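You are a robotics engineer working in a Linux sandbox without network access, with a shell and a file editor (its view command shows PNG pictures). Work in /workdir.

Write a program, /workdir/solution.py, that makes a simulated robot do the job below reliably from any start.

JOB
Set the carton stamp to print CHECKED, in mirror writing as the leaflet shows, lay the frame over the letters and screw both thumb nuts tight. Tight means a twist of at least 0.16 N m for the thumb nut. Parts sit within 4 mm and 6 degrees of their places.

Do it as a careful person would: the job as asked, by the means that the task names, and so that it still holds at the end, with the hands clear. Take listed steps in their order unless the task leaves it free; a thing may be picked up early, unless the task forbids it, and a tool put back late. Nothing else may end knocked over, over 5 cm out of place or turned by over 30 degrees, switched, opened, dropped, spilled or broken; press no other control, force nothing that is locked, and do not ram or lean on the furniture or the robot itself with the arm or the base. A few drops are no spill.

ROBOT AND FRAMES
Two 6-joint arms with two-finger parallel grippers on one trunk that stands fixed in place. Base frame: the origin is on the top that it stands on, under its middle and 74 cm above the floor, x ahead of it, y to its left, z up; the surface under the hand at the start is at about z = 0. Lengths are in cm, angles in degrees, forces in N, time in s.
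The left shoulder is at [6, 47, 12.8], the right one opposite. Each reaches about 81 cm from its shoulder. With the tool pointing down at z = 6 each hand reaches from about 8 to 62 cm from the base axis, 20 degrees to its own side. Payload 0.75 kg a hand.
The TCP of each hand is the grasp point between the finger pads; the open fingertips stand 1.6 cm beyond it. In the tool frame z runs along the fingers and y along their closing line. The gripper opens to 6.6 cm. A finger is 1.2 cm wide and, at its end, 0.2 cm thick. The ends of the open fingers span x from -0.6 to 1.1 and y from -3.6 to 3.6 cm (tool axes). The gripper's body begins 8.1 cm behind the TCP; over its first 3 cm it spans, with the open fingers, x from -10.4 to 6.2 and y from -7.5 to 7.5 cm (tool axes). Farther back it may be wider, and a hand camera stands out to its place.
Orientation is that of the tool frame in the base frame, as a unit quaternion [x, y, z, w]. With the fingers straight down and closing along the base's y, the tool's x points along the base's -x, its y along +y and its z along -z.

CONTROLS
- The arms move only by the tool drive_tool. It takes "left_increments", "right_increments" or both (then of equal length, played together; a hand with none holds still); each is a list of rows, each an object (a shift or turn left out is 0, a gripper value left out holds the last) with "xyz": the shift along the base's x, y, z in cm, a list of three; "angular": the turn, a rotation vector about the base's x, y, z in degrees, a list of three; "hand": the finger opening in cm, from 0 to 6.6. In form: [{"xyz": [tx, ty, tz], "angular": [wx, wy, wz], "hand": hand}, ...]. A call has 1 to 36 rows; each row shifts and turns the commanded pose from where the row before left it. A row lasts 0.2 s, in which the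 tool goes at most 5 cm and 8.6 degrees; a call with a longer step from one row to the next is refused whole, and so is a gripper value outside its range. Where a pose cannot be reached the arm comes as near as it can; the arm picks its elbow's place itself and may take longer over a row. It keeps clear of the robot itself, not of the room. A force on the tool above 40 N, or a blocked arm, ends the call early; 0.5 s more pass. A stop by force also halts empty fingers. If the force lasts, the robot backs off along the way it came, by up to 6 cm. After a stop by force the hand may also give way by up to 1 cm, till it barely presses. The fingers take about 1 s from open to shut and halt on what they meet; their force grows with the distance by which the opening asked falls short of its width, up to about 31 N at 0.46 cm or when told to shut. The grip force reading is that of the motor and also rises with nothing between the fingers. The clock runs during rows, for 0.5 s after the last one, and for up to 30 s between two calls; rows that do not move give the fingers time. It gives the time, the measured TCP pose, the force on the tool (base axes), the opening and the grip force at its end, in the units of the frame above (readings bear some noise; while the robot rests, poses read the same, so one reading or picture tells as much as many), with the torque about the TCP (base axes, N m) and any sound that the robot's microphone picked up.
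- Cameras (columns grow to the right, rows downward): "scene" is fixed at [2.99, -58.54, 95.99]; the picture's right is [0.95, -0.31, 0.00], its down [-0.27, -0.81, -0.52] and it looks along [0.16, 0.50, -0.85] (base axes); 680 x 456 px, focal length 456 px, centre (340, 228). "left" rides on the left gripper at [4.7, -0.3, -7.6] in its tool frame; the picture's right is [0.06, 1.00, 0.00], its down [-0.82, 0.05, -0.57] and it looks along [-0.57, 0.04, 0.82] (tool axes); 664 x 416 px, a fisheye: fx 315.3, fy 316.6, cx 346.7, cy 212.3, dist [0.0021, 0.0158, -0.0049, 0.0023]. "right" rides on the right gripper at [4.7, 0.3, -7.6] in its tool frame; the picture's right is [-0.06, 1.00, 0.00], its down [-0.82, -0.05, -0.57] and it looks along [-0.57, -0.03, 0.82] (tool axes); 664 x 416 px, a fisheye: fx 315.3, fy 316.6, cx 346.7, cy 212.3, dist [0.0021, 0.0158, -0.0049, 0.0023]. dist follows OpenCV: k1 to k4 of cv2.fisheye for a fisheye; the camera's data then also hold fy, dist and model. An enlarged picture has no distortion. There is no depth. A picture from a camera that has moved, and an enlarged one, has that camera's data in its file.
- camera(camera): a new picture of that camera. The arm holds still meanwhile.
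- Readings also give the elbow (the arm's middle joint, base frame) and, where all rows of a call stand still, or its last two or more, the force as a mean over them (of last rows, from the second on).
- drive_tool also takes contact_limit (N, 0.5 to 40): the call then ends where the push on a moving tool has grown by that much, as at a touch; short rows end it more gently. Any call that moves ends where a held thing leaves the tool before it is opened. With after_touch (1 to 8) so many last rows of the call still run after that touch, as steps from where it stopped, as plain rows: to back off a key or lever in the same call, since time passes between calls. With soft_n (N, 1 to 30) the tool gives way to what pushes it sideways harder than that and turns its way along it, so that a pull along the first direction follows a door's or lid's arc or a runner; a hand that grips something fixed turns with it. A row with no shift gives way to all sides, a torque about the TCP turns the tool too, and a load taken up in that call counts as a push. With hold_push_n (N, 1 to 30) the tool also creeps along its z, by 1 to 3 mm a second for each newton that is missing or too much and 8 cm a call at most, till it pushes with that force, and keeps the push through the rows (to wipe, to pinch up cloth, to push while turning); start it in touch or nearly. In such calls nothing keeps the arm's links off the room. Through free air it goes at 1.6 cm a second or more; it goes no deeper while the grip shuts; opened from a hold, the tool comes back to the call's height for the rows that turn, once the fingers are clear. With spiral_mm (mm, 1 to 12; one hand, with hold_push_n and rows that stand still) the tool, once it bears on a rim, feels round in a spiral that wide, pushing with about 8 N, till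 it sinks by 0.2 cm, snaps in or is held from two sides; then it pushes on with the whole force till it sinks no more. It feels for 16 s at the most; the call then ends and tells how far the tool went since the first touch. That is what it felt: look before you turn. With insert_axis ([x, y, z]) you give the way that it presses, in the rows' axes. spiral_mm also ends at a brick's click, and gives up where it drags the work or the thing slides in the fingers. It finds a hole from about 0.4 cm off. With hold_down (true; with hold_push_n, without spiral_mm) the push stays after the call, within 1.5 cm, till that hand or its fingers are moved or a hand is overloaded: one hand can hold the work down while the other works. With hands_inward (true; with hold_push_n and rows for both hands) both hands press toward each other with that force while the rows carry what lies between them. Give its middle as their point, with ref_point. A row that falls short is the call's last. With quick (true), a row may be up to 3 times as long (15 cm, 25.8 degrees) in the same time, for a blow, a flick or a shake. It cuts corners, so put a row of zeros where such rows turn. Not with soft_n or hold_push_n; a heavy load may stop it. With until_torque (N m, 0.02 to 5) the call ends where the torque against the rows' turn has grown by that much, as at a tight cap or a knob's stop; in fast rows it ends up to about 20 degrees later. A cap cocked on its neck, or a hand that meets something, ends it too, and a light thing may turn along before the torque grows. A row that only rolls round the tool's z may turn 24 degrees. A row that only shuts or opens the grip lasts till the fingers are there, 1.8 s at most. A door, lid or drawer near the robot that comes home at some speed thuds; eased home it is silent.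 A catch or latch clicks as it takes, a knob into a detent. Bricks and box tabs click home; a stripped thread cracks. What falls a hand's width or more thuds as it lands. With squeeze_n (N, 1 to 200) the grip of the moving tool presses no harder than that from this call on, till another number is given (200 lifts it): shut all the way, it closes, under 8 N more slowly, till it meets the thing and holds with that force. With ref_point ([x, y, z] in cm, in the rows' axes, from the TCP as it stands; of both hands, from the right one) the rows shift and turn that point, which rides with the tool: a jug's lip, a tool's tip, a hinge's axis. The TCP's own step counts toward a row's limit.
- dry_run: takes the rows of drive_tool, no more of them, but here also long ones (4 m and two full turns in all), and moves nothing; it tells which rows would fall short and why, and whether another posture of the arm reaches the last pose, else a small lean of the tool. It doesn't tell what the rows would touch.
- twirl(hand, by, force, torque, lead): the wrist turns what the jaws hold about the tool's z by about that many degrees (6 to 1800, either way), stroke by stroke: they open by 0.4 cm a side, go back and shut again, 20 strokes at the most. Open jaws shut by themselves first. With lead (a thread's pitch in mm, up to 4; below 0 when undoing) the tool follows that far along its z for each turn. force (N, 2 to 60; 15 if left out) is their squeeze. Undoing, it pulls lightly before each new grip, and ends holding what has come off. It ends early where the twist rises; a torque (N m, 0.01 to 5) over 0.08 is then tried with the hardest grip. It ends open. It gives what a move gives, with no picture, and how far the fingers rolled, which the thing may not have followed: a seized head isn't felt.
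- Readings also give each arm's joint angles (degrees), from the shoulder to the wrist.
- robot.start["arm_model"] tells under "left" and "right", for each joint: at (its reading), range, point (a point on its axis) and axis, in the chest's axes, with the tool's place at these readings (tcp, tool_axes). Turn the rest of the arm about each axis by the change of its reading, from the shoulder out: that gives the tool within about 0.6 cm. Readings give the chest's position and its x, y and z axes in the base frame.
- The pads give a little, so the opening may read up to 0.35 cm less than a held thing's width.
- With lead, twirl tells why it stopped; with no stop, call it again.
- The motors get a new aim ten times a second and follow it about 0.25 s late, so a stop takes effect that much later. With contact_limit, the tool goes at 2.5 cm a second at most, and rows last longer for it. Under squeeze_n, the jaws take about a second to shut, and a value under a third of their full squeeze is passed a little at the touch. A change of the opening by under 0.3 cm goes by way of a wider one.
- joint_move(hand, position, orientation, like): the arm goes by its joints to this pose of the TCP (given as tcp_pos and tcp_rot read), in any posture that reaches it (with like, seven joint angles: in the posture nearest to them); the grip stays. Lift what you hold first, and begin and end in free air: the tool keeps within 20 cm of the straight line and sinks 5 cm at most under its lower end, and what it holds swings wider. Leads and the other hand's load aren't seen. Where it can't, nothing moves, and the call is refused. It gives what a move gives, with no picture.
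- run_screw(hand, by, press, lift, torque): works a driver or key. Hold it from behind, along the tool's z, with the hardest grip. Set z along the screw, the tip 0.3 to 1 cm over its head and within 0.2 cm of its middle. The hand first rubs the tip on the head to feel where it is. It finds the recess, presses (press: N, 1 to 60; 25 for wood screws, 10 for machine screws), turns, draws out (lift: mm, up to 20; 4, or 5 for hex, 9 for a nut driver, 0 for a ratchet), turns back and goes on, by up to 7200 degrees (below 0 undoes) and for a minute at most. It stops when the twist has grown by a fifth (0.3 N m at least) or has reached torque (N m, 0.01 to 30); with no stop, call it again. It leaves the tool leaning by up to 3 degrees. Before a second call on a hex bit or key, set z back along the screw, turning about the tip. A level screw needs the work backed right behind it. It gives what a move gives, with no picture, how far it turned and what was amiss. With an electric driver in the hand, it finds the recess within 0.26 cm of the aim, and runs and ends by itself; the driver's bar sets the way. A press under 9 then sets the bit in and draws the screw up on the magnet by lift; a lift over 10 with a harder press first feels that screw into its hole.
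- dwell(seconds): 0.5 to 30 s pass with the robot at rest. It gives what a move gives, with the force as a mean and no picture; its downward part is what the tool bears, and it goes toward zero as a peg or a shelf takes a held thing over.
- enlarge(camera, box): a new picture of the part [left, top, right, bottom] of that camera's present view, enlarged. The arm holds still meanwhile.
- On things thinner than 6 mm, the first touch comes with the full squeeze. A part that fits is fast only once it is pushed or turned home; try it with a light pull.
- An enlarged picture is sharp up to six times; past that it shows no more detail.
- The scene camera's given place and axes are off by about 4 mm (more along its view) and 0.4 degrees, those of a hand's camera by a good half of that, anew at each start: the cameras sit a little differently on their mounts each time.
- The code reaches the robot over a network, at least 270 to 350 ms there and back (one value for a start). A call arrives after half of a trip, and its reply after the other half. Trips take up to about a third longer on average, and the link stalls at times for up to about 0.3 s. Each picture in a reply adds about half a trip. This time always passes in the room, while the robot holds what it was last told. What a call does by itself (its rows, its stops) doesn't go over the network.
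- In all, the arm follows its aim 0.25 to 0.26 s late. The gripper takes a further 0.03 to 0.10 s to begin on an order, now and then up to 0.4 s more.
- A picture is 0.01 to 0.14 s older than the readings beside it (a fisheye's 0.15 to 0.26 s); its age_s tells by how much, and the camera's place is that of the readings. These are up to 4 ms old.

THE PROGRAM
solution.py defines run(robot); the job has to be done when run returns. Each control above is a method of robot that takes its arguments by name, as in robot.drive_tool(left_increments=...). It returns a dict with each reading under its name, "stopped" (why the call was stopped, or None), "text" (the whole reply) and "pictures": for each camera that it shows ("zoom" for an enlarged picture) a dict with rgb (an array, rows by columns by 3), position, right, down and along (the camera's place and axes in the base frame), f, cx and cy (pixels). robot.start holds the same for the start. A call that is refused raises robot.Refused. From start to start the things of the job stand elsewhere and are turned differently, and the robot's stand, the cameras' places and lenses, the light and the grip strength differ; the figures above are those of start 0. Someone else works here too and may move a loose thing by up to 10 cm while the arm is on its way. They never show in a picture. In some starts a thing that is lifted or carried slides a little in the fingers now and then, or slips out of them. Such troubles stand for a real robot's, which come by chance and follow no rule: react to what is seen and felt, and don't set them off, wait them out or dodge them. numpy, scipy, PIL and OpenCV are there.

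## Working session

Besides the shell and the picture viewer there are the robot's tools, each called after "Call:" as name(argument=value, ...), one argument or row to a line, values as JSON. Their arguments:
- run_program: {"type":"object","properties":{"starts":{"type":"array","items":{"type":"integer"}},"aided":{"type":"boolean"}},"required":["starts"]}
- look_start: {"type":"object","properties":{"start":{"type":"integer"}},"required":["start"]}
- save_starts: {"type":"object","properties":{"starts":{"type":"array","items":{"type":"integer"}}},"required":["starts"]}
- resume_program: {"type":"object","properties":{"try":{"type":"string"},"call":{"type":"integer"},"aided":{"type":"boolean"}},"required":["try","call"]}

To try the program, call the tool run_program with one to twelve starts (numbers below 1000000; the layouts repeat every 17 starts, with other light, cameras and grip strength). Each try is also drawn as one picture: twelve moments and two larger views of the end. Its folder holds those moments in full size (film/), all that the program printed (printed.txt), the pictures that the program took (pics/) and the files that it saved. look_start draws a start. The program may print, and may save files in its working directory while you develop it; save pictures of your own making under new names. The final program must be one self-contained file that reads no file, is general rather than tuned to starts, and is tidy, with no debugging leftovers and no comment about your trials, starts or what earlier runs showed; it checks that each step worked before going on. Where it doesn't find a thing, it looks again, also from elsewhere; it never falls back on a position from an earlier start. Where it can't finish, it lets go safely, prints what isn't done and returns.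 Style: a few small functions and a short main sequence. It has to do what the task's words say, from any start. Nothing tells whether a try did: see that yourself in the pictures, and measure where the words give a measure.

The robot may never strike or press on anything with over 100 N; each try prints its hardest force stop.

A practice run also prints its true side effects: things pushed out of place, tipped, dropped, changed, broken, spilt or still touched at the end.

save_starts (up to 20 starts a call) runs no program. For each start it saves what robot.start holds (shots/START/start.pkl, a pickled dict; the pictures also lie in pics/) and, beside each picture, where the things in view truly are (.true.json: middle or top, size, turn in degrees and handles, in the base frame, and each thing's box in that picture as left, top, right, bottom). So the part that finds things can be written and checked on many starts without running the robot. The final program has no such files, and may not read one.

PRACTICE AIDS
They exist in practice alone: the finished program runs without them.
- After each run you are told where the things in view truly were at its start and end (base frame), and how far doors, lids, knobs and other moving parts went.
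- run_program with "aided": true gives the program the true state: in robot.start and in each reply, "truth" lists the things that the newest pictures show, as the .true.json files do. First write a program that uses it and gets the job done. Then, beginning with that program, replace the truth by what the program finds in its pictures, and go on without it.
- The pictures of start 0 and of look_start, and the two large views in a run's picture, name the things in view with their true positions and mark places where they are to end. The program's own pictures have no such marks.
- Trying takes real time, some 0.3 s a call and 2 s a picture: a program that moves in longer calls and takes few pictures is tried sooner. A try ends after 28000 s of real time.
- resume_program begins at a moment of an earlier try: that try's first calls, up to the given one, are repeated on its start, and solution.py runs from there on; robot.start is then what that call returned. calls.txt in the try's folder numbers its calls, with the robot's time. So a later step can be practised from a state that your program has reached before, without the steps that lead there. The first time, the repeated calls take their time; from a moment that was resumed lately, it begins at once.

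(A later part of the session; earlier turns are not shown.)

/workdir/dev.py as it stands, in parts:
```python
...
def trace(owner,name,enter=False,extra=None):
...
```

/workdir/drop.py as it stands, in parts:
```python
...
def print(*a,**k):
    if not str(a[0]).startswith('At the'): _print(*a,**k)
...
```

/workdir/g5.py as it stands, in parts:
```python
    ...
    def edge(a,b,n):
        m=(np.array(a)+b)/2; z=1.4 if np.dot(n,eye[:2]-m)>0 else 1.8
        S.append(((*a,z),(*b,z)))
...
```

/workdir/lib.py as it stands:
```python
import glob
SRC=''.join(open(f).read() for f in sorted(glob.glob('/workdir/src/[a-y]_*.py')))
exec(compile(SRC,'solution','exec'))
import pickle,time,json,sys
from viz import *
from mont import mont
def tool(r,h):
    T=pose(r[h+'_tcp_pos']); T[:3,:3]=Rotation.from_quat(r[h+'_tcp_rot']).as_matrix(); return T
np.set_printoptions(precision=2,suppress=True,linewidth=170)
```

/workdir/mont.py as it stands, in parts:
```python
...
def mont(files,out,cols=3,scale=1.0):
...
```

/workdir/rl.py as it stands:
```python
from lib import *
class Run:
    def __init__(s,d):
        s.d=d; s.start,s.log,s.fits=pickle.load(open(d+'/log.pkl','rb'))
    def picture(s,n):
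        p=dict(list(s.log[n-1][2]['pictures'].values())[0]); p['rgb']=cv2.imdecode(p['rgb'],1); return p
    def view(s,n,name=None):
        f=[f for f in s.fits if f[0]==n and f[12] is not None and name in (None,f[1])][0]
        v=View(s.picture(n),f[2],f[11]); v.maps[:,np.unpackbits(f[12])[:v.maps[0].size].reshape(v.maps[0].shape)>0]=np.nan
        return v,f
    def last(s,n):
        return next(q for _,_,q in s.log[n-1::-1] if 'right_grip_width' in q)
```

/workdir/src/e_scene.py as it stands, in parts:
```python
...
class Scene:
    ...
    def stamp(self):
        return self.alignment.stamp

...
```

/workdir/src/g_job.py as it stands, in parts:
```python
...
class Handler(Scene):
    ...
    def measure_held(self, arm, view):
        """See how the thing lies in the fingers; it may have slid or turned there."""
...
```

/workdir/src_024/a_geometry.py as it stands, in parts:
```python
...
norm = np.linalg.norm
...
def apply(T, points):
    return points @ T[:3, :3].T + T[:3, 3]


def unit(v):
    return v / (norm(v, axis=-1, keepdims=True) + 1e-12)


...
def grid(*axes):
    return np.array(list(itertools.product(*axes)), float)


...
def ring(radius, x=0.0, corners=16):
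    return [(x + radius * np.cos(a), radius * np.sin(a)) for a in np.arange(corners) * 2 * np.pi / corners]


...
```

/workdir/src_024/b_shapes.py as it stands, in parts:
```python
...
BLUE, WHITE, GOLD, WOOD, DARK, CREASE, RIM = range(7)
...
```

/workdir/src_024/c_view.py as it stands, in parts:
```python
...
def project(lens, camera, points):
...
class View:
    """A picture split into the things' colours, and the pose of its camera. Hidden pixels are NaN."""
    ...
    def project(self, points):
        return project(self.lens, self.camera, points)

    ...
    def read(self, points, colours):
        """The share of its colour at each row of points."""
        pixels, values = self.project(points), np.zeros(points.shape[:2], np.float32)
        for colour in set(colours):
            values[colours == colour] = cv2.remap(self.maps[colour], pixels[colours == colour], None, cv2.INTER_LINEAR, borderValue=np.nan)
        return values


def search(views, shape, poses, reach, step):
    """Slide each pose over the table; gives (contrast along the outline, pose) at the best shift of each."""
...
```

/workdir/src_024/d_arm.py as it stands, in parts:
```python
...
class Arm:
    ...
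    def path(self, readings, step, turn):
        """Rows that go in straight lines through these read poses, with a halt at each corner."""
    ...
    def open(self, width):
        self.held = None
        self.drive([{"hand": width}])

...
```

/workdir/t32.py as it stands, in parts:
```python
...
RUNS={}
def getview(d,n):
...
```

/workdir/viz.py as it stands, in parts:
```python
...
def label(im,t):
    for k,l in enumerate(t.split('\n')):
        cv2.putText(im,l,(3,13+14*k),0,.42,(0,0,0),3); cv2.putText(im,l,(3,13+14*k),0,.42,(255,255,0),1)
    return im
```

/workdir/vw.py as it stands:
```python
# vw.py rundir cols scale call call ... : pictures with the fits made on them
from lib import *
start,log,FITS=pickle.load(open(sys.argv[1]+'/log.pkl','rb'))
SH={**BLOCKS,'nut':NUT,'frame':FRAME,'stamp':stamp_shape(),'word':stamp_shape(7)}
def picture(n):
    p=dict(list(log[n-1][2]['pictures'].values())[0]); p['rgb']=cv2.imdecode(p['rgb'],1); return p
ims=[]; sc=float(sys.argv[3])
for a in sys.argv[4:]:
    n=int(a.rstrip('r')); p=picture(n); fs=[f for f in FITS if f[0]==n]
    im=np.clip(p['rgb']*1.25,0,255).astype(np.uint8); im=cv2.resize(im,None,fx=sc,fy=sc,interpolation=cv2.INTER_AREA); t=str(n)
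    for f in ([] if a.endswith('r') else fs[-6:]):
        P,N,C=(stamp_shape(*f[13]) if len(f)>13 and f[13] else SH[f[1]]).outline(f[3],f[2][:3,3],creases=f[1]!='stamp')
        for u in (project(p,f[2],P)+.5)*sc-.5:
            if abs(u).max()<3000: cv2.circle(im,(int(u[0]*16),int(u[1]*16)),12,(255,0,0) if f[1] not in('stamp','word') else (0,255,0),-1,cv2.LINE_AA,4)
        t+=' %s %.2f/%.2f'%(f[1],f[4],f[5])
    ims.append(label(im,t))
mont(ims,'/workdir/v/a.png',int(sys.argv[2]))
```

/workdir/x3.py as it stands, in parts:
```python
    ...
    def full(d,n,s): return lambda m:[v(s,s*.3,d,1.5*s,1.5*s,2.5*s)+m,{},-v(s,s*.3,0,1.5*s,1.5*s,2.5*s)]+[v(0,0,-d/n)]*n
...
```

```bash
cd /workdir && cat slips.py; cat calls.py; python3 calls.py runs/024_start51 806 812; python3 calls.py runs/024_start51 836 845; python3 calls.py runs/024_start51 948 953 left
```

```text
from rl import *
import glob,os
for d in sorted(sum((glob.glob(a) for a in sys.argv[1:]),[])):
    if not os.path.exists(d+'/log.pkl'): continue
    start,log=pickle.load(open(d+'/log.pkl','rb'))[:2]; t0=None; n=0; out=[]; held=0
    for k,(name,kw,q,*_) in enumerate(log):
        if name!='drive_tool': continue
        side='left' if 'left_increments' in kw else 'right'; rows=kw[side+'_increments']; w=q[side+'_grip_width']
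        if any(r.get('hand')==0 for r in rows) and w>1 and q[side+'_tcp_pos'][2]<6: t0=q['time_s']; p0=np.array(q[side+'_tcp_pos']); w0=w; n+=1; continue
        if t0 and any('hand' in r for r in rows): held+=q['time_s']-t0; t0=None
        if t0 and (w<1 or 'left the tool' in (q['stopped'] or '')):
            out.append('pick%d w%.1f dt%.0f from%s at%s'%(n,w0,q['time_s']-t0,p0.round(),np.round(q[side+'_tcp_pos']))); t0=None
    print(d[5:],'picks',n,'held %.0fs'%held,*out)
import sys,pickle,numpy as np
np.set_printoptions(precision=2,suppress=True,linewidth=200)
st,log,F=pickle.load(open(sys.argv[1]+'/log.pkl','rb')); side=sys.argv[4] if sys.argv[4:] else 'right'
for c in range(int(sys.argv[2]),int(sys.argv[3])+1):
    n,kw,r=log[c-1]; rows=kw.get(side+'_increments',[])
    s=np.sum([q.get('xyz',[0,0,0]) for q in rows]or[[0,0,0]],0); a=np.sum([q.get('angular',[0,0,0]) for q in rows]or[[0,0,0]],0)
    h=[q['hand'] for q in rows if 'hand' in q]
    print(c,n[:5],len(rows),s if s.any() else '',a.round(1) if a.any() else '',h or '',{k:v for k,v in kw.items() if 'incr' not in k and k not in('box','camera','insert_axis')} or '','->',r.get('time_s',''),r.get(side+'_tcp_pos',''),r.get(side+'_contact_force',''),r.get(side+'_grip_width',''),r.get('stopped') or '', np.array(list(r['pictures'].values())[0]['position']) if n in('enlarge','camera') else '')
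806 drive 1 [-0.01 -0.14 -0.04] [-0.3  0.2 -0.3]   -> 1395.8 [41.16, -17.91, 1.77] [0.9, 1.4, 3.2] 3.85  
807 drive 1   [0] {'squeeze_n': 200} -> 1397.2 [40.98, -17.87, 1.76] [-1.1, 0.5, 3.9] 2.35  
808 drive 3 [0. 0. 4.] [-0.  0. -0.]   -> 1398.7 [40.59, -18.38, 4.01] [-0.5, 0.6, -2.6] 2.35  
809 enlar 0     ->      [ 47.2  -18.46   9.98]
810 drive 5 [ 0.    0.   14.29]    -> 1401.4 [41.26, -18.12, 18.45] [-0.7, 0.8, -1.4] 2.36  
811 drive 24 [-11.52  18.55  -0.15] [   5.4  -24.2 -168.7]   -> 1402.5 [41.12, -18.02, 18.61] [-1.6, -1.2, -0.8] 0.0 stopped in row 2 (right hand): the held thing left the tool; the commanded pose is now the measured one 
812 drive 1   [4.2]  -> 1404.2 [41.14, -18.05, 18.62] [-1.5, -1.4, -0.9] 4.21  
836 drive 1   [0] {'squeeze_n': 200} -> 1472.0 [40.68, -21.45, 1.94] [-1.8, -0.1, 1.6] 2.38  
837 drive 3 [0. 0. 4.] [-0. -0.  0.]   -> 1473.5 [40.68, -21.5, 4.83] [0.1, 0.0, -2.0] 2.38  
838 enlar 0     ->      [ 36.62 -29.19   6.65]
839 dry_r 6 [-26.57   3.12  -2.84] [-7.5 -9.7 39.3]   ->      
840 drive 5 [ 0.    0.   13.47]    -> 1489.4 [41.2, -21.09, 18.25] [0.8, -0.1, -1.2] 2.38  
841 drive 7 [-27.12   2.7    0.05] [-7.6 -9.5 39.7]   -> 1491.7 [14.24, -18.58, 19.51] [0.9, 1.0, 0.3] 2.38  
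842 camer 0     ->      [ 15.61 -26.97  21.9 ]
843 drive 8 [ -0.13   0.2  -15.92] [-1.3  0.5 -0.8]   -> 1495.0 [13.83, -18.11, 4.19] [0.1, 1.2, 1.0] 2.39  
844 drive 1 [ 0.28 -0.27 -0.6 ] [-0.7  0.6 -0.3]   -> 1496.2 [13.82, -18.28, 3.76] [0.5, 0.9, -0.9] 0.02 stopped in row 1 (right hand): the held thing left the tool; the commanded pose is now the measured one 
845 drive 1   [4.2]  -> 1497.8 [13.77, -18.22, 3.89] [0.0, -1.0, -1.3] 4.17  
948 drive 1   [0] {'squeeze_n': 200} -> 1736.0 [13.13, -17.26, 2.23] [-1.2, 4.3, 0.5] 2.31  
949 drive 3 [0. 0. 4.] [ 0. -0. -0.]   -> 1737.6 [13.27, -17.18, 3.77] [-1.4, -0.9, -2.7] 2.31  
950 enlar 0     ->      [11.37 -9.01  6.65]
951 dry_r 8 [-0.14  7.39 -2.48] [ 10.4 100.1 118.9]   ->      
952 drive 5 [ 0.    0.   14.53]    -> 1756.4 [13.33, -17.68, 18.42] [0.1, 0.2, -1.0] 0.0  
953 drive 1   [4.2]  -> 1758.1 [13.39, -17.78, 18.84] [0.4, -5.2, 0.4] 4.15  
```

```bash
cd /workdir && cat > slips2.py <<'EOF'
from rl import *
import glob,os,collections
C=collections.Counter(); S=collections.Counter(); Tm=collections.Counter()
for d in sorted(sum((glob.glob(a) for a in sys.argv[1:]),[])):
    if not os.path.exists(d+'/log.pkl'): continue
    if 'INJECT' in open(d+'/trace.txt').read(): continue
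    start,log=pickle.load(open(d+'/log.pkl','rb'))[:2]; t0=None; out=[]
    for k,(name,kw,q,*_) in enumerate(log):
        if name!='drive_tool': continue
        side='left' if 'left_increments' in kw else 'right'; rows=kw[side+'_increments']; w=q[side+'_grip_width']
        if any(r.get('hand')==0 for r in rows) and w>1 and q[side+'_tcp_pos'][2]<6:
            t0=q['time_s']; tilt=np.degrees(np.arccos(-Rotation.from_quat(q[side+'_tcp_rot']).as_matrix()[2,2]))
            key=('frame' if w>4.3 else 'nut' if 2.25<w<2.45 else 'block', 'lean' if tilt>9 else 'down'); C[key]+=1; out.append(key[0][0] if tilt<=9 else key[0][0].upper()); continue
        if t0 and any('hand' in r for r in rows): Tm[key]+=q['time_s']-t0; t0=None
        if t0 and (w<1 or 'left the tool' in (q['stopped'] or '')):
            S[key]+=1; out[-1]+='!'; t0=None
    print(d[5:],''.join(out))
for k in C: print(k,C[k],S[k])
EOF
python3 slips2.py 'runs/01[0-9]*' 'runs/02*' | awk '/!/ || /\(/' 
```

```text
012_start6 bBbbbbBbbbBbfNn!Nnn
014_start23 bBbbbB!BbbbBbfN!NN
014_start29 BbBbBbb!bbbBBbf!
016_start20 bBBbbBbbBbfN!n
019_start38 bbBbBbBbB!bBbfnN
019_start40 bBbbbB!bb!bBbfNN
019_start43 BbbbBbbbbb!Bbfnn
020_start43 fnn!n!n
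021_start6 f!
024_start51 bBbbBBbBBbbbfNN!N!nNN!nN!nNNn!
024_start52 BbBBbbBbBbbf!nn
024_start54 bBBbBBbbBbfNn!n
('frame', 'down') 45 3
('nut', 'down') 59 5
('nut', 'lean') 48 6
('block', 'down') 306 3
('block', 'lean') 147 3
```

```bash
cd /workdir && cat > slides.py <<'EOF'
import re,glob,sys,numpy as np
np.set_printoptions(precision=2,suppress=True)
n=0
for f in sorted(glob.glob('runs/01[2-9]*/trace.txt')+glob.glob('runs/02*/trace.txt')):
    txt=open(f).read()
    if 'INJECT' in txt: continue
    prev=None; w=None; force=0
    for l in txt.split('\n'):
        m=re.search(r'close \w+ .*w ([\d.]+)',l)
        if m: prev=None; w=m[1]; force=0; n+=1
        if 'press ' in l or re.search(r'sink .* 0.25 ',l): force=1
        m=re.search(r'^ *(\d+) +([\d.]+) +measure_held.*sh([\d.]+) grip \[(.*)\]',l)
        if m:
            g=np.array(m[4].split(),float)
            if prev is not None and not force and (np.linalg.norm((g-prev)[:3])>0.25 or np.linalg.norm((g-prev)[3:])>5) and np.linalg.norm((g-prev)[3:])<100: print(f[5:16],m[1],w,'sh',m[3],'from',prev[:3],'d',g-prev)
            prev=g
print(n)
EOF
python3 slides.py
```

```text
012_start14 140 2.70 sh 0.63 from [ 0.11 -0.    1.39] d [ 0.22 -0.03 -0.04  0.95  7.9   0.4 ]
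012_start14 150 2.70 sh 0.64 from [ 0.44 -0.04  1.28] d [-0.19  0.02  0.2  -0.84 -4.34  0.56]
012_start16 466 2.38 sh 0.56 from [0.06 0.01 1.23] d [ -0.46  -0.05   0.55   0.04 -20.27   0.02]
012_start6/ 161 2.70 sh 0.60 from [0.16 0.03 1.22] d [ 0.02 -0.02  0.01 -0.28  5.8  -0.33]
012_start6/ 168 2.70 sh 0.62 from [0.31 0.01 1.27] d [-0.13  0.01 -0.04  0.09 -5.27  0.18]
012_start6/ 204 2.68 sh 0.60 from [0.18 0.03 1.5 ] d [ 0.2  -0.01 -0.09  0.78  7.65 -0.2 ]
012_start6/ 386 2.66 sh 0.80 from [0.28 0.02 1.08] d [ 0.21  0.02 -0.18 -0.54  4.68 -0.05]
012_start6/ 389 2.66 sh 0.90 from [0.49 0.04 0.9 ] d [-0.2  -0.02  0.15  0.64 -4.82  0.1 ]
014_start23 225 2.70 sh 0.73 from [0.3  0.03 1.28] d [ 0.    0.01  0.28 -0.03 -1.39  0.03]
014_start23 400 2.71 sh 0.81 from [0.25 0.03 1.17] d [ 0.02  0.01  0.66 -0.05 -2.54  0.03]
014_start23 456 2.72 sh 0.78 from [0.14 0.03 1.15] d [ 0.01  0.    0.33 -0.06  0.4  -0.22]
016_start20 52 2.71 sh 0.88 from [0.26 0.01 1.18] d [ 0.    0.01  0.37 -0.07 -0.61  0.02]
016_start20 376 5.12 sh 0.97 from [0.35 0.   1.22] d [  0.13   0.     0.25   0.27 -12.21   0.3 ]
016_start24 271 2.68 sh 0.64 from [0.19 0.02 0.98] d [-0.27  0.03  0.3  -1.96 -3.22 -0.34]
016_start24 278 2.68 sh 0.75 from [-0.08  0.05  1.28] d [ 0.23 -0.03 -0.21  1.87  4.    0.42]
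016_start25 114 2.67 sh 0.78 from [ 0.21 -0.01  1.16] d [ 0.08  0.02  0.3  -0.58 -1.   -0.56]
016_start32 447 5.12 sh 0.97 from [0.24 0.02 1.09] d [ 0.11 -0.02  0.64  0.61 -0.22  0.06]
018_start20 43 2.69 sh 0.87 from [0.23 0.01 1.23] d [ 0.02  0.    0.26  0.36 -0.18  0.14]
018_start20 459 5.13 sh 0.97 from [0.18 0.   1.2 ] d [  0.12  -0.01   0.07   1.49 -17.89  -0.95]
019_start34 91 2.67 sh 0.88 from [0.32 0.02 1.22] d [-0.02  0.    0.88  0.78 -6.41  0.56]
019_start35 306 2.70 sh 0.82 from [0.3  0.02 1.34] d [-0.05 -0.01  0.42 -0.35 -1.7  -0.12]
019_start38 251 2.68 sh 0.79 from [0.17 0.01 1.15] d [ 0.    0.    0.41 -0.15  0.99  0.02]
019_start38 573 5.14 sh 0.97 from [0.34 0.02 1.08] d [ 0.21  0.    0.39  0.04 -0.68  0.02]
024_start51 215 2.70 sh 0.70 from [0.49 0.01 1.24] d [ 0.02  0.01  0.35 -0.83 -3.32 -0.11]
024_start51 445 2.69 sh 0.77 from [0.34 0.01 1.21] d [ 0.03  0.01  0.3  -0.87 -2.14  0.32]
024_start51 523 2.69 sh 0.67 from [0.3  0.01 1.21] d [ 0.04  0.01  0.87 -0.1  -3.14  0.13]
024_start53 778 2.31 sh 0.93 from [0.12 0.   1.16] d [-0.01  0.01  0.31  0.11  0.01 -0.05]
024_start54 471 5.10 sh 0.97 from [0.19 0.01 1.2 ] d [  0.12  -0.02   0.07   1.47 -16.95  -0.31]
1251
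```

```bash
cd /workdir && python3 vw.py runs/024_start51 3 0.9 802 860 972 915 946 832
```

```text
(no output)
```

View /workdir/v/a.png

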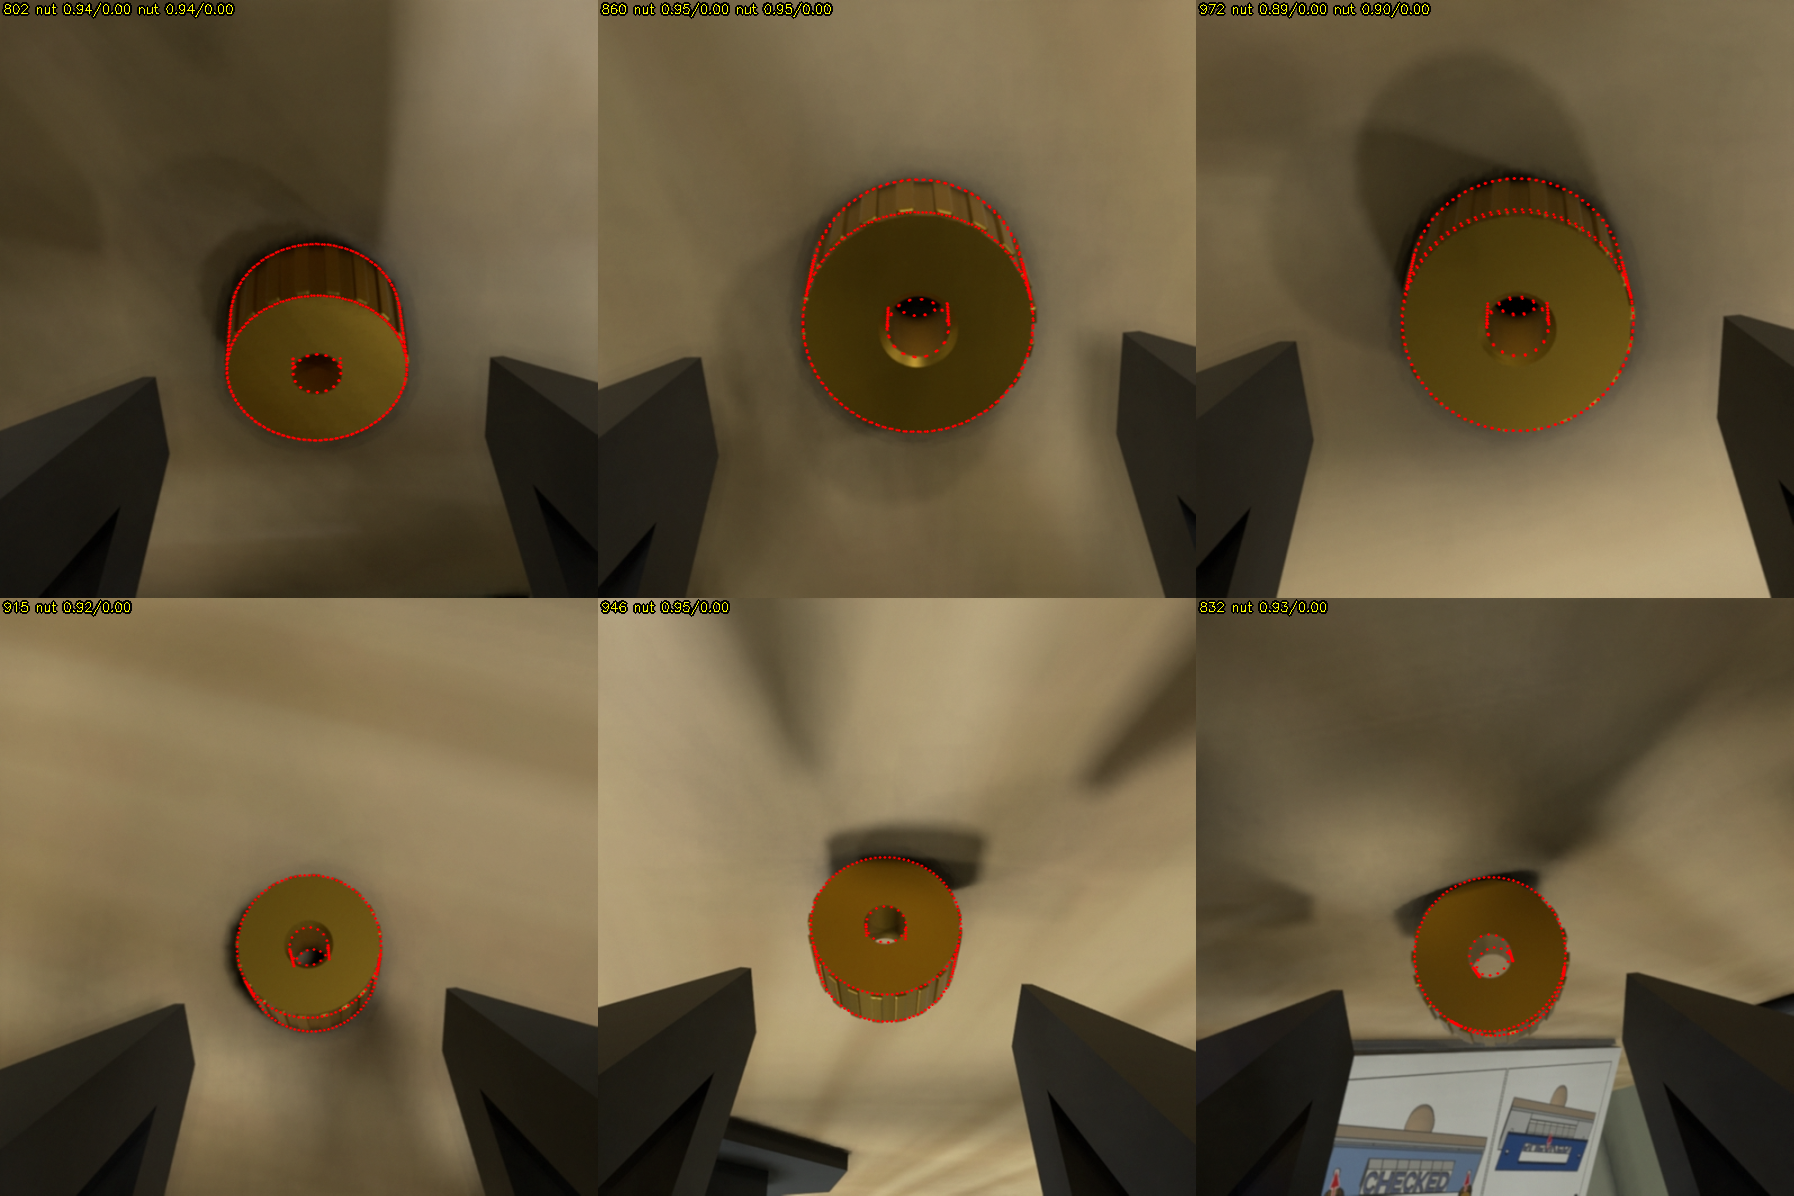

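```bash
cd /workdir && cat > nutstat.py <<'EOF'
import re,glob,sys,numpy as np
np.set_printoptions(precision=2,suppress=True,linewidth=200)
for f in sorted(sum((glob.glob('runs/%s*/trace.txt'%a) for a in sys.argv[1:]),[])):
    L=open(f).read().split('\n'); nut=False; obs=[]; out=[]
    for i,l in enumerate(L):
        if '> screw_nut' in l: nut=True; obs=[]
        if not nut: continue
        m=re.search(r'sink .*\((.*) y([-\d.]+) t.*F \[(.*)\]',l)
        if m: yaw=float(m[2]); F=m[3]
        m=re.search(r'measure +stamp.*sh([\d.]+)',l)
        if m: sh=m[1]
        m=re.search(r'observe .*\[(.*)\]',l)
        if m:
            obs.append(np.array(m[1].split(),float))
            if len(obs)%4==0:
                a,b=obs[-2],obs[-1]; s=np.sign(b[0])
                out.append('%s %s%d yaw%4.0f sh%s pre %5.2f %5.2f %4.2f end %5.2f %5.2f %4.2f F %s'%(f[5:16],'+' if s>0 else '-',len(obs)//4,yaw,sh,a[0]-9.95*s,a[1],a[2],b[0]-9.95*s,b[1],b[2],F))
    print(*out,sep='\n') if out else None
EOF
python3 nutstat.py 016 018 019 020 022 024 > o1.txt; wc -l o1.txt; awk '{print}' o1.txt | sort -k12,12n | cut -c1-110
```

```text
0 o1.txtTraceback (most recent call last):
  File "/workdir/nutstat.py", line 17, in <module>
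    out.append('%s %s%d yaw%4.0f sh%s pre %5.2f %5.2f %4.2f end %5.2f %5.2f %4.2f F %s'%(f[5:16],'+' if s>0 else '-',len(obs)//4,yaw,sh,a[0]-9.95*s,a[1],a[2],b[0]-9.95*s,b[1],b[2],F))
                                                                                                                                 ^^^
NameError: name 'yaw' is not defined
```

```bash
cd /workdir && python3 nutstat.py 018 019 020 022 024 > o1.txt; wc -l o1.txt; awk '{for(i=1;i<=NF;i++) if($i=="end") print $(i+3), $0}' o1.txt | sort -n | cut -d' ' -f2- | cut -c1-110
```

```text
66 o1.txt
022_start12 -1 yaw -50 sh0.89 pre -0.01 -0.02 2.30 end  0.01 -0.03 0.95 F 0.6, -0.4, 8.6
024_start51 -1 yaw 110 sh0.88 pre -0.08  0.05 2.26 end -0.07  0.02 0.99 F -0.7, -1.1, 5.2
024_start51 -1 yaw 150 sh0.87 pre -0.12  0.16 2.40 end -0.05  0.04 1.03 F -1.7, -3.8, 11.8
022_start10 -1 yaw  10 sh0.88 pre -0.04  0.01 2.26 end  0.05  0.04 1.09 F -5.1, -11.3, 5.9
024_start51 -1 yaw  10 sh0.81 pre -0.04  0.05 2.44 end  0.03  0.01 1.12 F -0.7, -2.3, 7.6
018_start27 -1 yaw  10 sh0.80 pre  0.04  0.14 2.65 end -0.02  0.02 1.35 F -2.4, -3.6, 9.4
024_start49 -1 yaw -70 sh0.92 pre -0.04  0.01 2.52 end -0.01  0.05 1.41 F 1.8, 2.4, 9.1
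019_start35 +1 yaw  90 sh0.84 pre -0.05  0.01 2.30 end -0.04 -0.04 1.42 F -4.0, -3.8, 10.4
019_start36 -3 yaw  30 sh0.85 pre  0.02 -0.08 2.49 end  0.05 -0.06 1.45 F -1.4, -1.3, 9.4
020_start43 -1 yaw  10 sh0.86 pre  0.04  0.12 2.61 end -0.04 -0.02 1.45 F 0.6, 1.2, 6.5
019_start30 -1 yaw 110 sh0.65 pre -0.07  0.01 2.58 end -0.03  0.04 1.46 F -1.2, -2.4, 7.0
019_start43 -1 yaw 110 sh0.92 pre -0.16  0.02 2.50 end -0.02  0.03 1.47 F -0.3, -0.1, 5.7
024_start46 -3 yaw  10 sh0.80 pre  0.08 -0.03 2.55 end  0.07  0.01 1.47 F -2.0, -4.8, 7.7
019_start38 +1 yaw 110 sh0.85 pre -0.08 -0.01 2.54 end  0.01  0.09 1.48 F 1.2, -4.1, 7.8
024_start52 +1 yaw-170 sh0.85 pre  0.07  0.01 2.55 end -0.11 -0.06 1.48 F 0.1, 2.8, 6.7
018_start24 +1 yaw -89 sh0.87 pre -0.05 -0.00 2.47 end -0.11 -0.00 1.49 F 0.7, 2.3, 10.2
024_start55 +4 yaw 110 sh0.83 pre -0.14  0.08 2.44 end  0.19  0.07 1.49 F -3.5, -6.4, 10.4
020_start43 +1 yaw  90 sh0.90 pre  0.02  0.00 2.51 end -0.07  0.06 1.50 F 0.2, 0.2, 12.2
022_start10 +1 yaw 170 sh0.88 pre -0.05  0.03 2.57 end  0.10 -0.01 1.50 F -1.7, -4.9, 7.7
019_start36 +1 yaw  89 sh0.85 pre -0.03  0.02 2.56 end -0.04 -0.06 1.51 F -1.1, -2.2, 11.5
024_start49 +1 yaw  90 sh0.85 pre -0.05  0.07 2.58 end -0.03 -0.03 1.51 F -2.8, -2.2, 12.0
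019_start30 +1 yaw 130 sh0.84 pre -0.04  0.03 2.54 end -0.01  0.02 1.52 F 0.4, -2.5, 7.1
022_start12 +1 yaw 150 sh0.56 pre  0.11 -0.07 2.36 end -0.05  0.08 1.52 F -1.1, -1.5, 7.2
024_start53 +1 yaw  90 sh0.85 pre -0.07 -0.01 2.56 end -0.02  0.01 1.52 F -2.4, -3.0, 9.0
018_start32 +1 yaw-110 sh0.91 pre  0.02 -0.00 2.46 end  0.02 -0.02 1.53 F -4.6, -4.8, 13.6
019_start43 +1 yaw  90 sh0.84 pre -0.06  0.14 2.51 end -0.05 -0.03 1.53 F -2.9, -1.6, 9.0
020_start36 +1 yaw  90 sh0.90 pre -0.04  0.03 2.49 end  0.04 -0.01 1.53 F -3.2, -5.3, 13.9
020_start36 -1 yaw-110 sh0.90 pre  0.14 -0.03 2.58 end  0.00  0.04 1.53 F 1.2, -0.3, 7.9
019_start34 +1 yaw  90 sh0.89 pre -0.04  0.03 2.46 end -0.01  0.00 1.54 F -1.5, -4.8, 9.9
019_start40 +1 yaw -91 sh0.83 pre  0.00 -0.09 2.54 end  0.03 -0.05 1.54 F -3.3, -3.1, 13.6
024_start54 +1 yaw 171 sh0.90 pre -0.06 -0.04 2.44 end -0.01  0.04 1.54 F 0.3, -0.3, 10.1
018_start20 -1 yaw-130 sh0.92 pre -0.08 -0.01 2.59 end -0.02  0.07 1.55 F -0.2, -4.1, 4.6
024_start45 -1 yaw  90 sh0.91 pre  0.03  0.03 2.62 end  0.06 -0.05 1.55 F -0.6, -0.2, 5.0
018_start24 -1 yaw 110 sh0.92 pre -0.14 -0.04 2.65 end -0.03  0.05 1.56 F -1.2, -3.5, 4.6
018_start27 +1 yaw 150 sh0.86 pre -0.07 -0.07 2.46 end -0.01  0.04 1.56 F -0.9, -3.2, 8.2
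018_start28 -1 yaw  90 sh0.93 pre -0.06 -0.07 2.45 end -0.03  0.02 1.56 F -0.3, -0.7, 5.3
024_start46 +1 yaw  90 sh0.85 pre  0.00 -0.02 2.41 end -0.02  0.01 1.56 F -1.2, -1.1, 11.8
024_start51 +2 yaw -11 sh0.90 pre -0.15  0.04 2.47 end -0.13  0.11 1.57 F 2.4, 1.4, 4.8
022_start10 -3 yaw  10 sh0.89 pre  0.07  0.18 2.60 end  0.12 -0.01 1.58 F -2.1, -2.5, 6.8
018_start32 -1 yaw  90 sh0.58 pre -0.05 -0.01 2.38 end -0.02  0.02 1.59 F -0.6, -3.2, 9.7
024_start45 +1 yaw -70 sh0.90 pre  0.09  0.05 2.53 end -0.03 -0.06 1.59 F -0.1, 0.3, 6.2
024_start54 -1 yaw 111 sh0.92 pre -0.01 -0.16 2.40 end  0.01  0.07 1.59 F -0.2, -3.8, 5.9
019_start35 -1 yaw -90 sh0.89 pre -0.03 -0.00 2.59 end -0.09 -0.01 1.60 F -2.4, -3.7, 10.9
019_start34 -1 yaw -90 sh0.89 pre  0.18 -0.12 2.38 end -0.09  0.04 1.61 F -1.4, -4.4, 12.3
024_start52 -1 yaw 110 sh0.92 pre -0.04  0.12 2.66 end -0.02 -0.03 1.61 F -0.9, -2.9, 7.0
018_start28 +1 yaw-110 sh0.91 pre -0.08  0.00 2.46 end -0.09  0.04 1.63 F 0.6, 1.3, 10.4
022_start12 -1 yaw-110 sh0.88 pre  0.04  0.03 2.44 end  0.04 -0.08 1.63 F -3.5, 5.2, 6.6
019_start38 -3 yaw  50 sh0.86 pre  0.07 -0.05 2.35 end  0.08  0.09 1.66 F -0.5, -8.6, 7.5
018_start20 +1 yaw-170 sh0.78 pre -0.11  0.00 2.44 end -0.04  0.03 1.67 F -0.1, -1.9, 9.3
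024_start53 -1 yaw  10 sh0.86 pre -0.08 -0.06 2.28 end  0.00  0.05 1.73 F 0.2, -1.0, 6.0
019_start40 -1 yaw 109 sh0.47 pre -0.03 -0.08 2.52 end -0.15 -0.04 1.83 F -3.6, -0.8, 7.4
024_start46 -1 yaw  10 sh0.62 pre  0.01 -0.01 2.41 end -0.08  0.00 1.88 F 0.4, 3.3, 9.1
022_start10 -1 yaw  10 sh0.88 pre -0.09 -0.04 2.51 end  0.04  0.00 1.89 F -1.2, -1.8, 10.5
024_start55 +3 yaw 110 sh0.84 pre  0.05 -0.05 2.50 end  0.14  0.05 1.89 F -0.6, -1.1, 4.9
024_start46 -2 yaw  10 sh0.62 pre -0.20  0.00 2.42 end -0.18 -0.01 1.90 F -0.6, 1.4, 9.7
019_start36 -1 yaw  30 sh0.83 pre -0.04  0.06 2.55 end -0.08  0.06 1.91 F 1.5, -0.9, 6.4
019_start36 -2 yaw  30 sh0.85 pre -0.06 -0.14 2.58 end -0.10  0.07 1.91 F 2.4, -3.7, 4.9
018_start24 -1 yaw 131 sh0.58 pre  0.01 -0.12 2.39 end -0.09 -0.04 1.94 F 1.3, 2.4, 4.8
022_start10 -2 yaw  10 sh0.88 pre -0.19 -0.04 2.11 end -0.02  0.01 1.96 F -3.5, -7.4, 5.9
024_start55 +1 yaw 110 sh0.84 pre -0.02 -0.11 2.56 end  0.01  0.02 1.98 F 0.2, -2.6, 8.6
019_start38 -1 yaw  50 sh0.86 pre -0.01  0.06 2.39 end -0.01  0.09 1.99 F 1.2, -0.5, 9.3
024_start55 +2 yaw 110 sh0.85 pre  0.01 -0.00 2.48 end -0.20  0.03 1.99 F 0.9, 3.7, 9.7
024_start51 +1 yaw -10 sh0.90 pre -0.07  0.05 2.52 end  0.05  0.08 2.01 F -0.9, -2.2, 8.6
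019_start36 -2 yaw 110 sh0.71 pre -0.14 -0.18 2.33 end -0.13  0.06 2.06 F -0.4, -3.0, 6.2
019_start38 -2 yaw  50 sh0.86 pre -0.06 -0.08 2.23 end -0.11  0.10 2.11 F -0.5, -5.0, 8.3
019_start36 -1 yaw 110 sh0.71 pre -0.02  0.02 2.53 end -0.15 -0.09 2.14 F -0.9, 1.1, 8.5
```

```bash
cd /workdir && python3 calls.py runs/024_start55 578 590; python3 vw.py runs/024_start55 3 0.8 581r 584r 588r
```

```text
578 drive 1 [-0.03 -0.04  0.  ] [-0.3  0.1 -0. ]   -> 855.2 [19.78, -9.76, 11.99] [-0.3, -0.8, 2.6] 2.38  
579 drive 1 [-0.    0.13 -0.25] [ 0.3 -0.1 -0. ]   -> 856.2 [19.82, -9.77, 11.66] [-0.6, -1.3, 0.9] 2.38  
580 drive 1 [-0.03  0.13 -0.25] [ 0.6 -0.1 -0. ]   -> 857.3 [19.8, -9.75, 11.61] [-3.5, -6.4, 10.4] 2.39  
581 enlar 0     ->      [18.5  -5.35 19.23]
582 drive 2 [-0.08  0.15  2.81] [ 0.1 -0.5 -0.2]   -> 859.8 [19.75, -9.61, 12.9] [1.1, -0.6, -3.6] 2.38  
583 drive 1 [-0.03  0.01  1.52] [ 0.8 -0.4  0.3]   -> 861.0 [19.62, -9.48, 14.53] [0.6, 0.6, -2.0] 2.38  
584 enlar 0     ->      [18.3  -5.07 22.22]
585 dry_r 6 [ 13.35   9.41 -13.25] [-1.  -3.2 70.2]   ->      
586 drive 2 [0.   0.   3.77]    -> 869.6 [19.68, -9.27, 18.19] [0.1, 0.3, -2.3] 2.38  
587 drive 10 [13.29  9.08  0.11] [ 2.5 -5.4 70.4]   -> 872.5 [32.9, -0.23, 19.12] [-2.1, -4.0, -2.4] 2.38  
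588 camer 0     ->      [28.22 -0.6  26.7 ]
589 drive 9 [  0.07   0.14 -16.24] [-4.  -0.1 -0.3]   -> 875.9 [33.15, -0.16, 3.43] [0.1, 0.1, -0.3] 2.38  
590 drive 1 [-0.18  0.07 -0.55] [-0.5 -0.1 -0.1]   -> 877.0 [33.01, -0.08, 2.88] [-0.3, 0.8, 1.2] 2.38  
```

View /workdir/v/a.png

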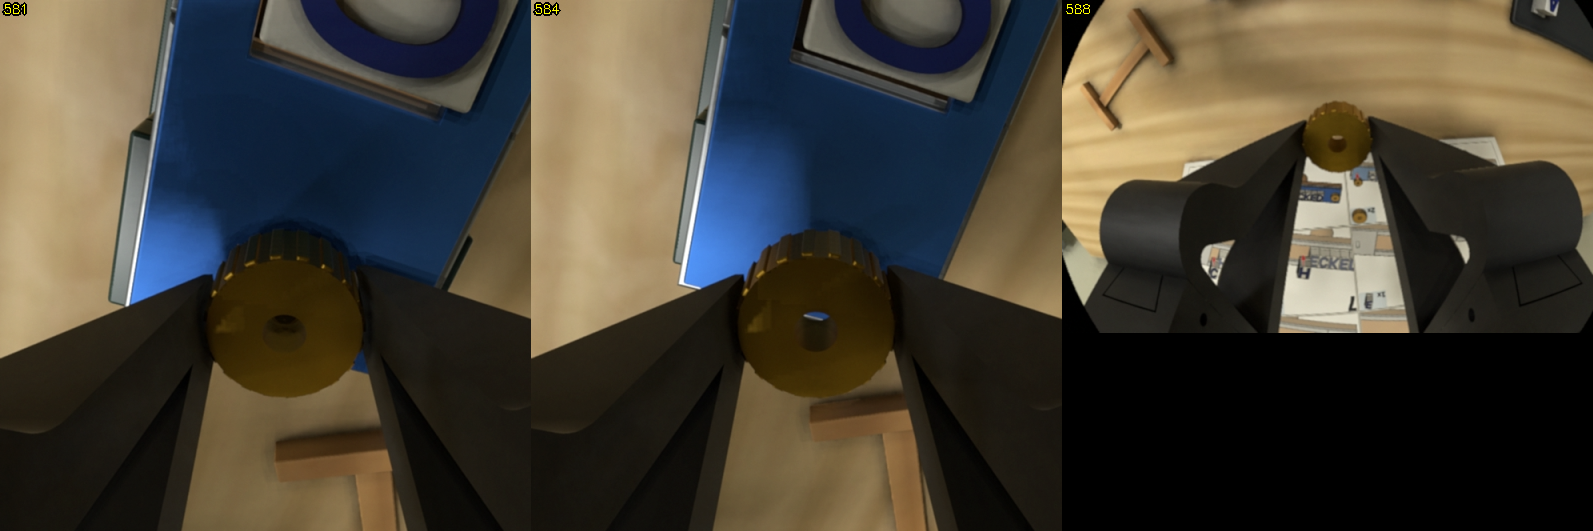

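```bash
cd /workdir && cat rl.py | head -50; cat > t38.py <<'EOF'
from rl import *
import glob,re
from t32 import getview,RUNS
out=[]
for d in sorted(sum((glob.glob('runs/%s*'%a) for a in sys.argv[1:]),[])):
    txt=open(d+'/trace.txt').read(); ns=[int(m) for m in re.findall(r'inspect +\w+ nut.*= None #(\d+)',txt)]
    if not ns: continue
    name=d[5:]
    for n in ns:
        v=getview(name,n); r=RUNS[name]
        fs=[f for f in r.fits if f[0]==n and f[1]=='nut']; f=max(fs,key=lambda f:f[4])
        out.append((name,n,v.lens,f[2],f[3],f[11],f[4]))
    RUNS.clear()
pickle.dump(out,open('nutviews.pkl','wb')); print(len(out))
EOF
python3 t38.py 016 018 019 020 021 022 024
```

```text
from lib import *
class Run:
    def __init__(s,d):
        s.d=d; s.start,s.log,s.fits=pickle.load(open(d+'/log.pkl','rb'))
    def picture(s,n):
        p=dict(list(s.log[n-1][2]['pictures'].values())[0]); p['rgb']=cv2.imdecode(p['rgb'],1); return p
    def view(s,n,name=None):
        f=[f for f in s.fits if f[0]==n and f[12] is not None and name in (None,f[1])][0]
        v=View(s.picture(n),f[2],f[11]); v.maps[:,np.unpackbits(f[12])[:v.maps[0].size].reshape(v.maps[0].shape)>0]=np.nan
        return v,f
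    def last(s,n):
        return next(q for _,_,q in s.log[n-1::-1] if 'right_grip_width' in q)
229
```

```bash
cd /workdir && cat > t39.py <<'EOF'
from rl import *
D=pickle.load(open('nutviews.pkl','rb'))
def polar(view,T,radii):
    face=np.sign(T[:3,2]@(view.eye-T[:3,3]))
    pts=apply(T,np.array([[(*p,0.6*face) for p in ring(r,corners=36)] for r in radii]))
    g=cv2.GaussianBlur(np.log(view.lens['rgb'].astype(np.float32).mean(-1)+8),(0,0),1.0)
    return cv2.remap(g,view.project(pts),None,cv2.INTER_LINEAR,borderValue=np.nan)
def bore(view,T,th=0.06):
    radii=np.arange(0.56,0.2,-0.01); P=polar(view,T,radii)
    fall=abs(P[3:]-P[:-3]); edge=fall>th
    r=np.where(edge.any(0),radii[edge.argmax(0)+3],0.2)
    return r[:18]+r[18:]
res=[]
for name,n,lens,cam,T,tone,sh in D:
    v=View(lens,cam,tone); d=bore(v,T); cos=abs(T[:3,2]@unit(v.eye-T[:3,3]))
    res.append((np.median(d),np.percentile(d,75),name,n,cos,norm(v.eye-T[:3,3]),sh,v,T))
res.sort(key=lambda r:-r[0])
print(np.histogram([r[0] for r in res],np.arange(0.4,1.1,0.03)))
ims=[]
for r in res[:60]+res[-12:]:
    v,T=r[-2:]; face=np.sign(T[:3,2]@(v.eye-T[:3,3])); s=np.arange(-70,70)/100
    px=v.project(apply(T,np.stack(np.broadcast_arrays(s,s[:,None],0.6*face),-1)))
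    im=cv2.remap(v.lens['rgb'],px,None,cv2.INTER_LINEAR); im=np.uint8(np.clip(im*(130/np.median(im[...,0]).clip(5)),0,255))
    ims.append(label(im,'%.2f %.2f %s %d'%(r[0],r[1],r[2][1:3]+'_'+r[2][9:],r[3])))
mont(ims,'v/a.png',12)
EOF
python3 t39.py
```

```text
(array([  0,   0,   0,   0,   5,   2,   8,   1,  12, 139,  12,   4,   2,   1,  34,   7,   2,   0,   0,   0,   0,   0,   0]), array([0.4 , 0.43, 0.46, 0.49, 0.52, 0.55, 0.58, 0.61, 0.64, 0.67, 0.7 , 0.73, 0.76, 0.79, 0.82, 0.85, 0.88, 0.91, 0.94, 0.97, 1.  , 1.03, 1.06, 1.09]))
```

View /workdir/v/a.png

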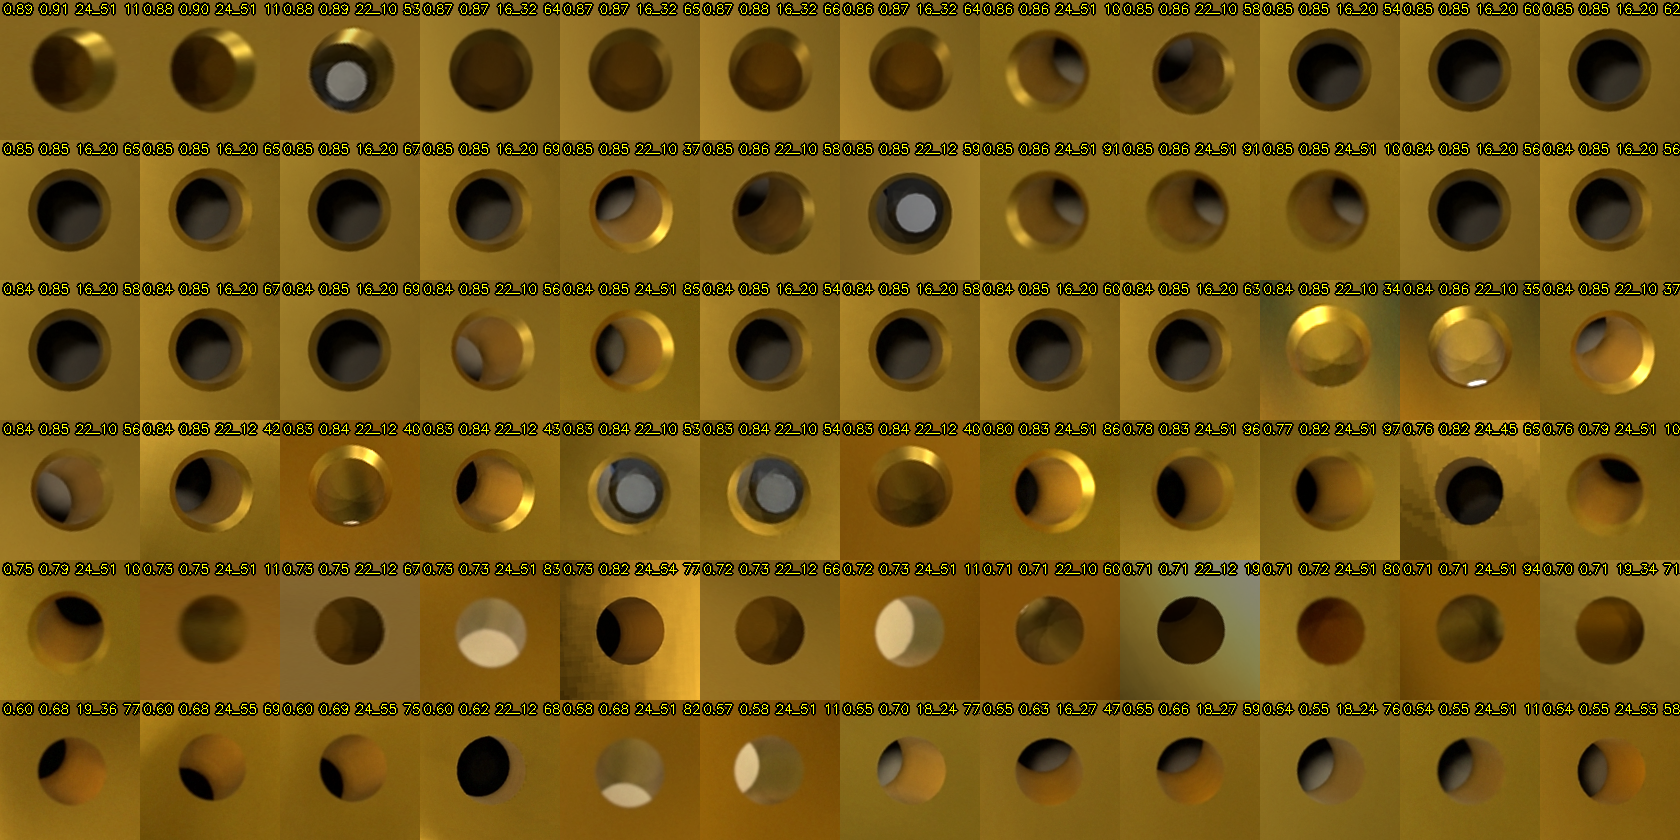

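```bash
cd /workdir && cat > t39.py <<'EOF'
from rl import *
D=pickle.load(open('nutviews.pkl','rb'))
def rim(view,T,r,w=0.02):
    face=0.6*np.sign(T[:3,2]@(view.eye-T[:3,3]))
    shifts=grid(*[np.arange(-0.04,0.041,0.01)]*2,[face])
    inner,outer=(view.read(apply(T,shifts[:,None]+np.c_[ring(r+s,corners=48),np.zeros(48)]),np.full(len(shifts),CREASE)) for s in (-w,w))
    return np.median(abs(inner-outer),axis=1).max()
res=[]
for name,n,lens,cam,T,tone,sh in D:
    v=View(lens,cam,tone); S=np.array([rim(v,T,r) for r in (0.325,0.39,0.40,0.41,0.49)])
    res.append((S[2]/(S[4]+0.003),S,name,n,v,T))
res.sort(key=lambda r:-r[0])
print(np.array([r[0] for r in res]).round(1))
for r in res[38:58]: print('%.1f'%r[0],(r[1]*1000).round(),r[2],r[3])
ims=[]
for r in res[24:72]:
    v,T=r[-2:]; face=np.sign(T[:3,2]@(v.eye-T[:3,3])); s=np.arange(-70,70)/100
    px=v.project(apply(T,np.stack(np.broadcast_arrays(s,s[:,None],0.6*face),-1)))
    im=cv2.remap(v.lens['rgb'],px,None,cv2.INTER_LINEAR); im=np.uint8(np.clip(im*(130/np.median(im[...,0]).clip(5)),0,255))
    ims.append(label(im,'%.1f %s %d'%(r[0],r[2][1:3]+'_'+r[2][9:],r[3])))
mont(ims,'v/a.png',12)
EOF
python3 t39.py
```

```text
[57.6 48.9 47.5 43.3 42.9 42.2 41.7 40.8 40.7 38.8 36.8 35.5 30.1 29.1 28.3 23.8 23.7 23.2 23.1 22.7 22.3 21.6 21.3 21.1 21.  20.5 20.4 19.9 18.7 18.4 18.4 18.  17.6
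 15.4 13.9 12.7 12.1 11.6 11.3 10.9 10.7 10.6 10.1  9.5  8.7  7.8  7.7  6.1  5.2  4.9  4.3  2.9  2.6  2.1  2.1  2.1  2.   1.9  1.9  1.9  1.8  1.7  1.6  1.6  1.6  1.6
  1.6  1.6  1.5  1.5  1.5  1.5  1.5  1.5  1.4  1.4  1.4  1.4  1.4  1.4  1.4  1.4  1.4  1.4  1.4  1.4  1.3  1.3  1.3  1.3  1.3  1.3  1.3  1.3  1.3  1.3  1.3  1.3  1.3
  1.3  1.3  1.3  1.3  1.3  1.2  1.2  1.2  1.2  1.2  1.2  1.2  1.2  1.2  1.2  1.2  1.2  1.2  1.2  1.2  1.2  1.2  1.2  1.2  1.2  1.2  1.2  1.2  1.2  1.2  1.2  1.2  1.1
  1.1  1.1  1.1  1.1  1.1  1.1  1.1  1.1  1.1  1.1  1.1  1.1  1.1  1.1  1.1  1.1  1.1  1.1  1.1  1.1  1.1  1.1  1.1  1.1  1.1  1.1  1.1  1.1  1.1  1.1  1.1  1.1  1.1
  1.1  1.1  1.   1.   1.   1.   1.   1.   1.   1.   1.   1.   1.   1.   1.   1.   1.   1.   1.   1.   1.   1.   1.   1.   1.   1.   1.   1.   1.   1.   1.   1.   1.
  1.   1.   0.9  0.9  0.9  0.9  0.9  0.9  0.9  0.9  0.9  0.9  0.9  0.9  0.9  0.9  0.9  0.9  0.9  0.9  0.9  0.9  0.9  0.9  0.9  0.9  0.9  0.8  0.8  0.8  0.8]
11.3 [147. 196. 193. 242.  14.] 022_start12 428
10.9 [192. 215. 221. 230.  17.] 024_start51 1116
10.7 [ 98.  85. 106. 139.   7.] 022_start12 409
10.6 [166. 147. 148. 136.  11.] 022_start10 350
10.1 [169. 150. 129.  91.  10.] 024_start51 1048
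9.5 [231. 100. 136. 153.  11.] 022_start10 540
8.7 [167. 171. 137.  94.  13.] 024_start51 965
7.8 [113. 110.  91.  69.   9.] 024_start51 1053
7.7 [188. 121. 150. 171.  16.] 022_start10 536
6.1 [109.  90. 106. 115.  14.] 022_start10 345
5.2 [189.  62.  40.  27.   5.] 024_start51 1141
4.9 [159.  54.  37.  22.   5.] 024_start51 935
4.3 [483.  65.  26.  13.   3.] 022_start12 678
2.9 [178.  55.  24.  13.   5.] 024_start51 832
2.6 [559.  38.  26.  22.   7.] 018_start28 685
2.1 [172.  38.  32.  24.  12.] 016_start32 582
2.1 [175.  50.  19.  11.   6.] 024_start51 1154
2.1 [189.  31.  26.  18.   9.] 024_start46 720
2.0 [455.  50.  29.  24.  12.] 024_start45 657
1.9 [143.  17.  13.   9.   4.] 022_start10 611
```

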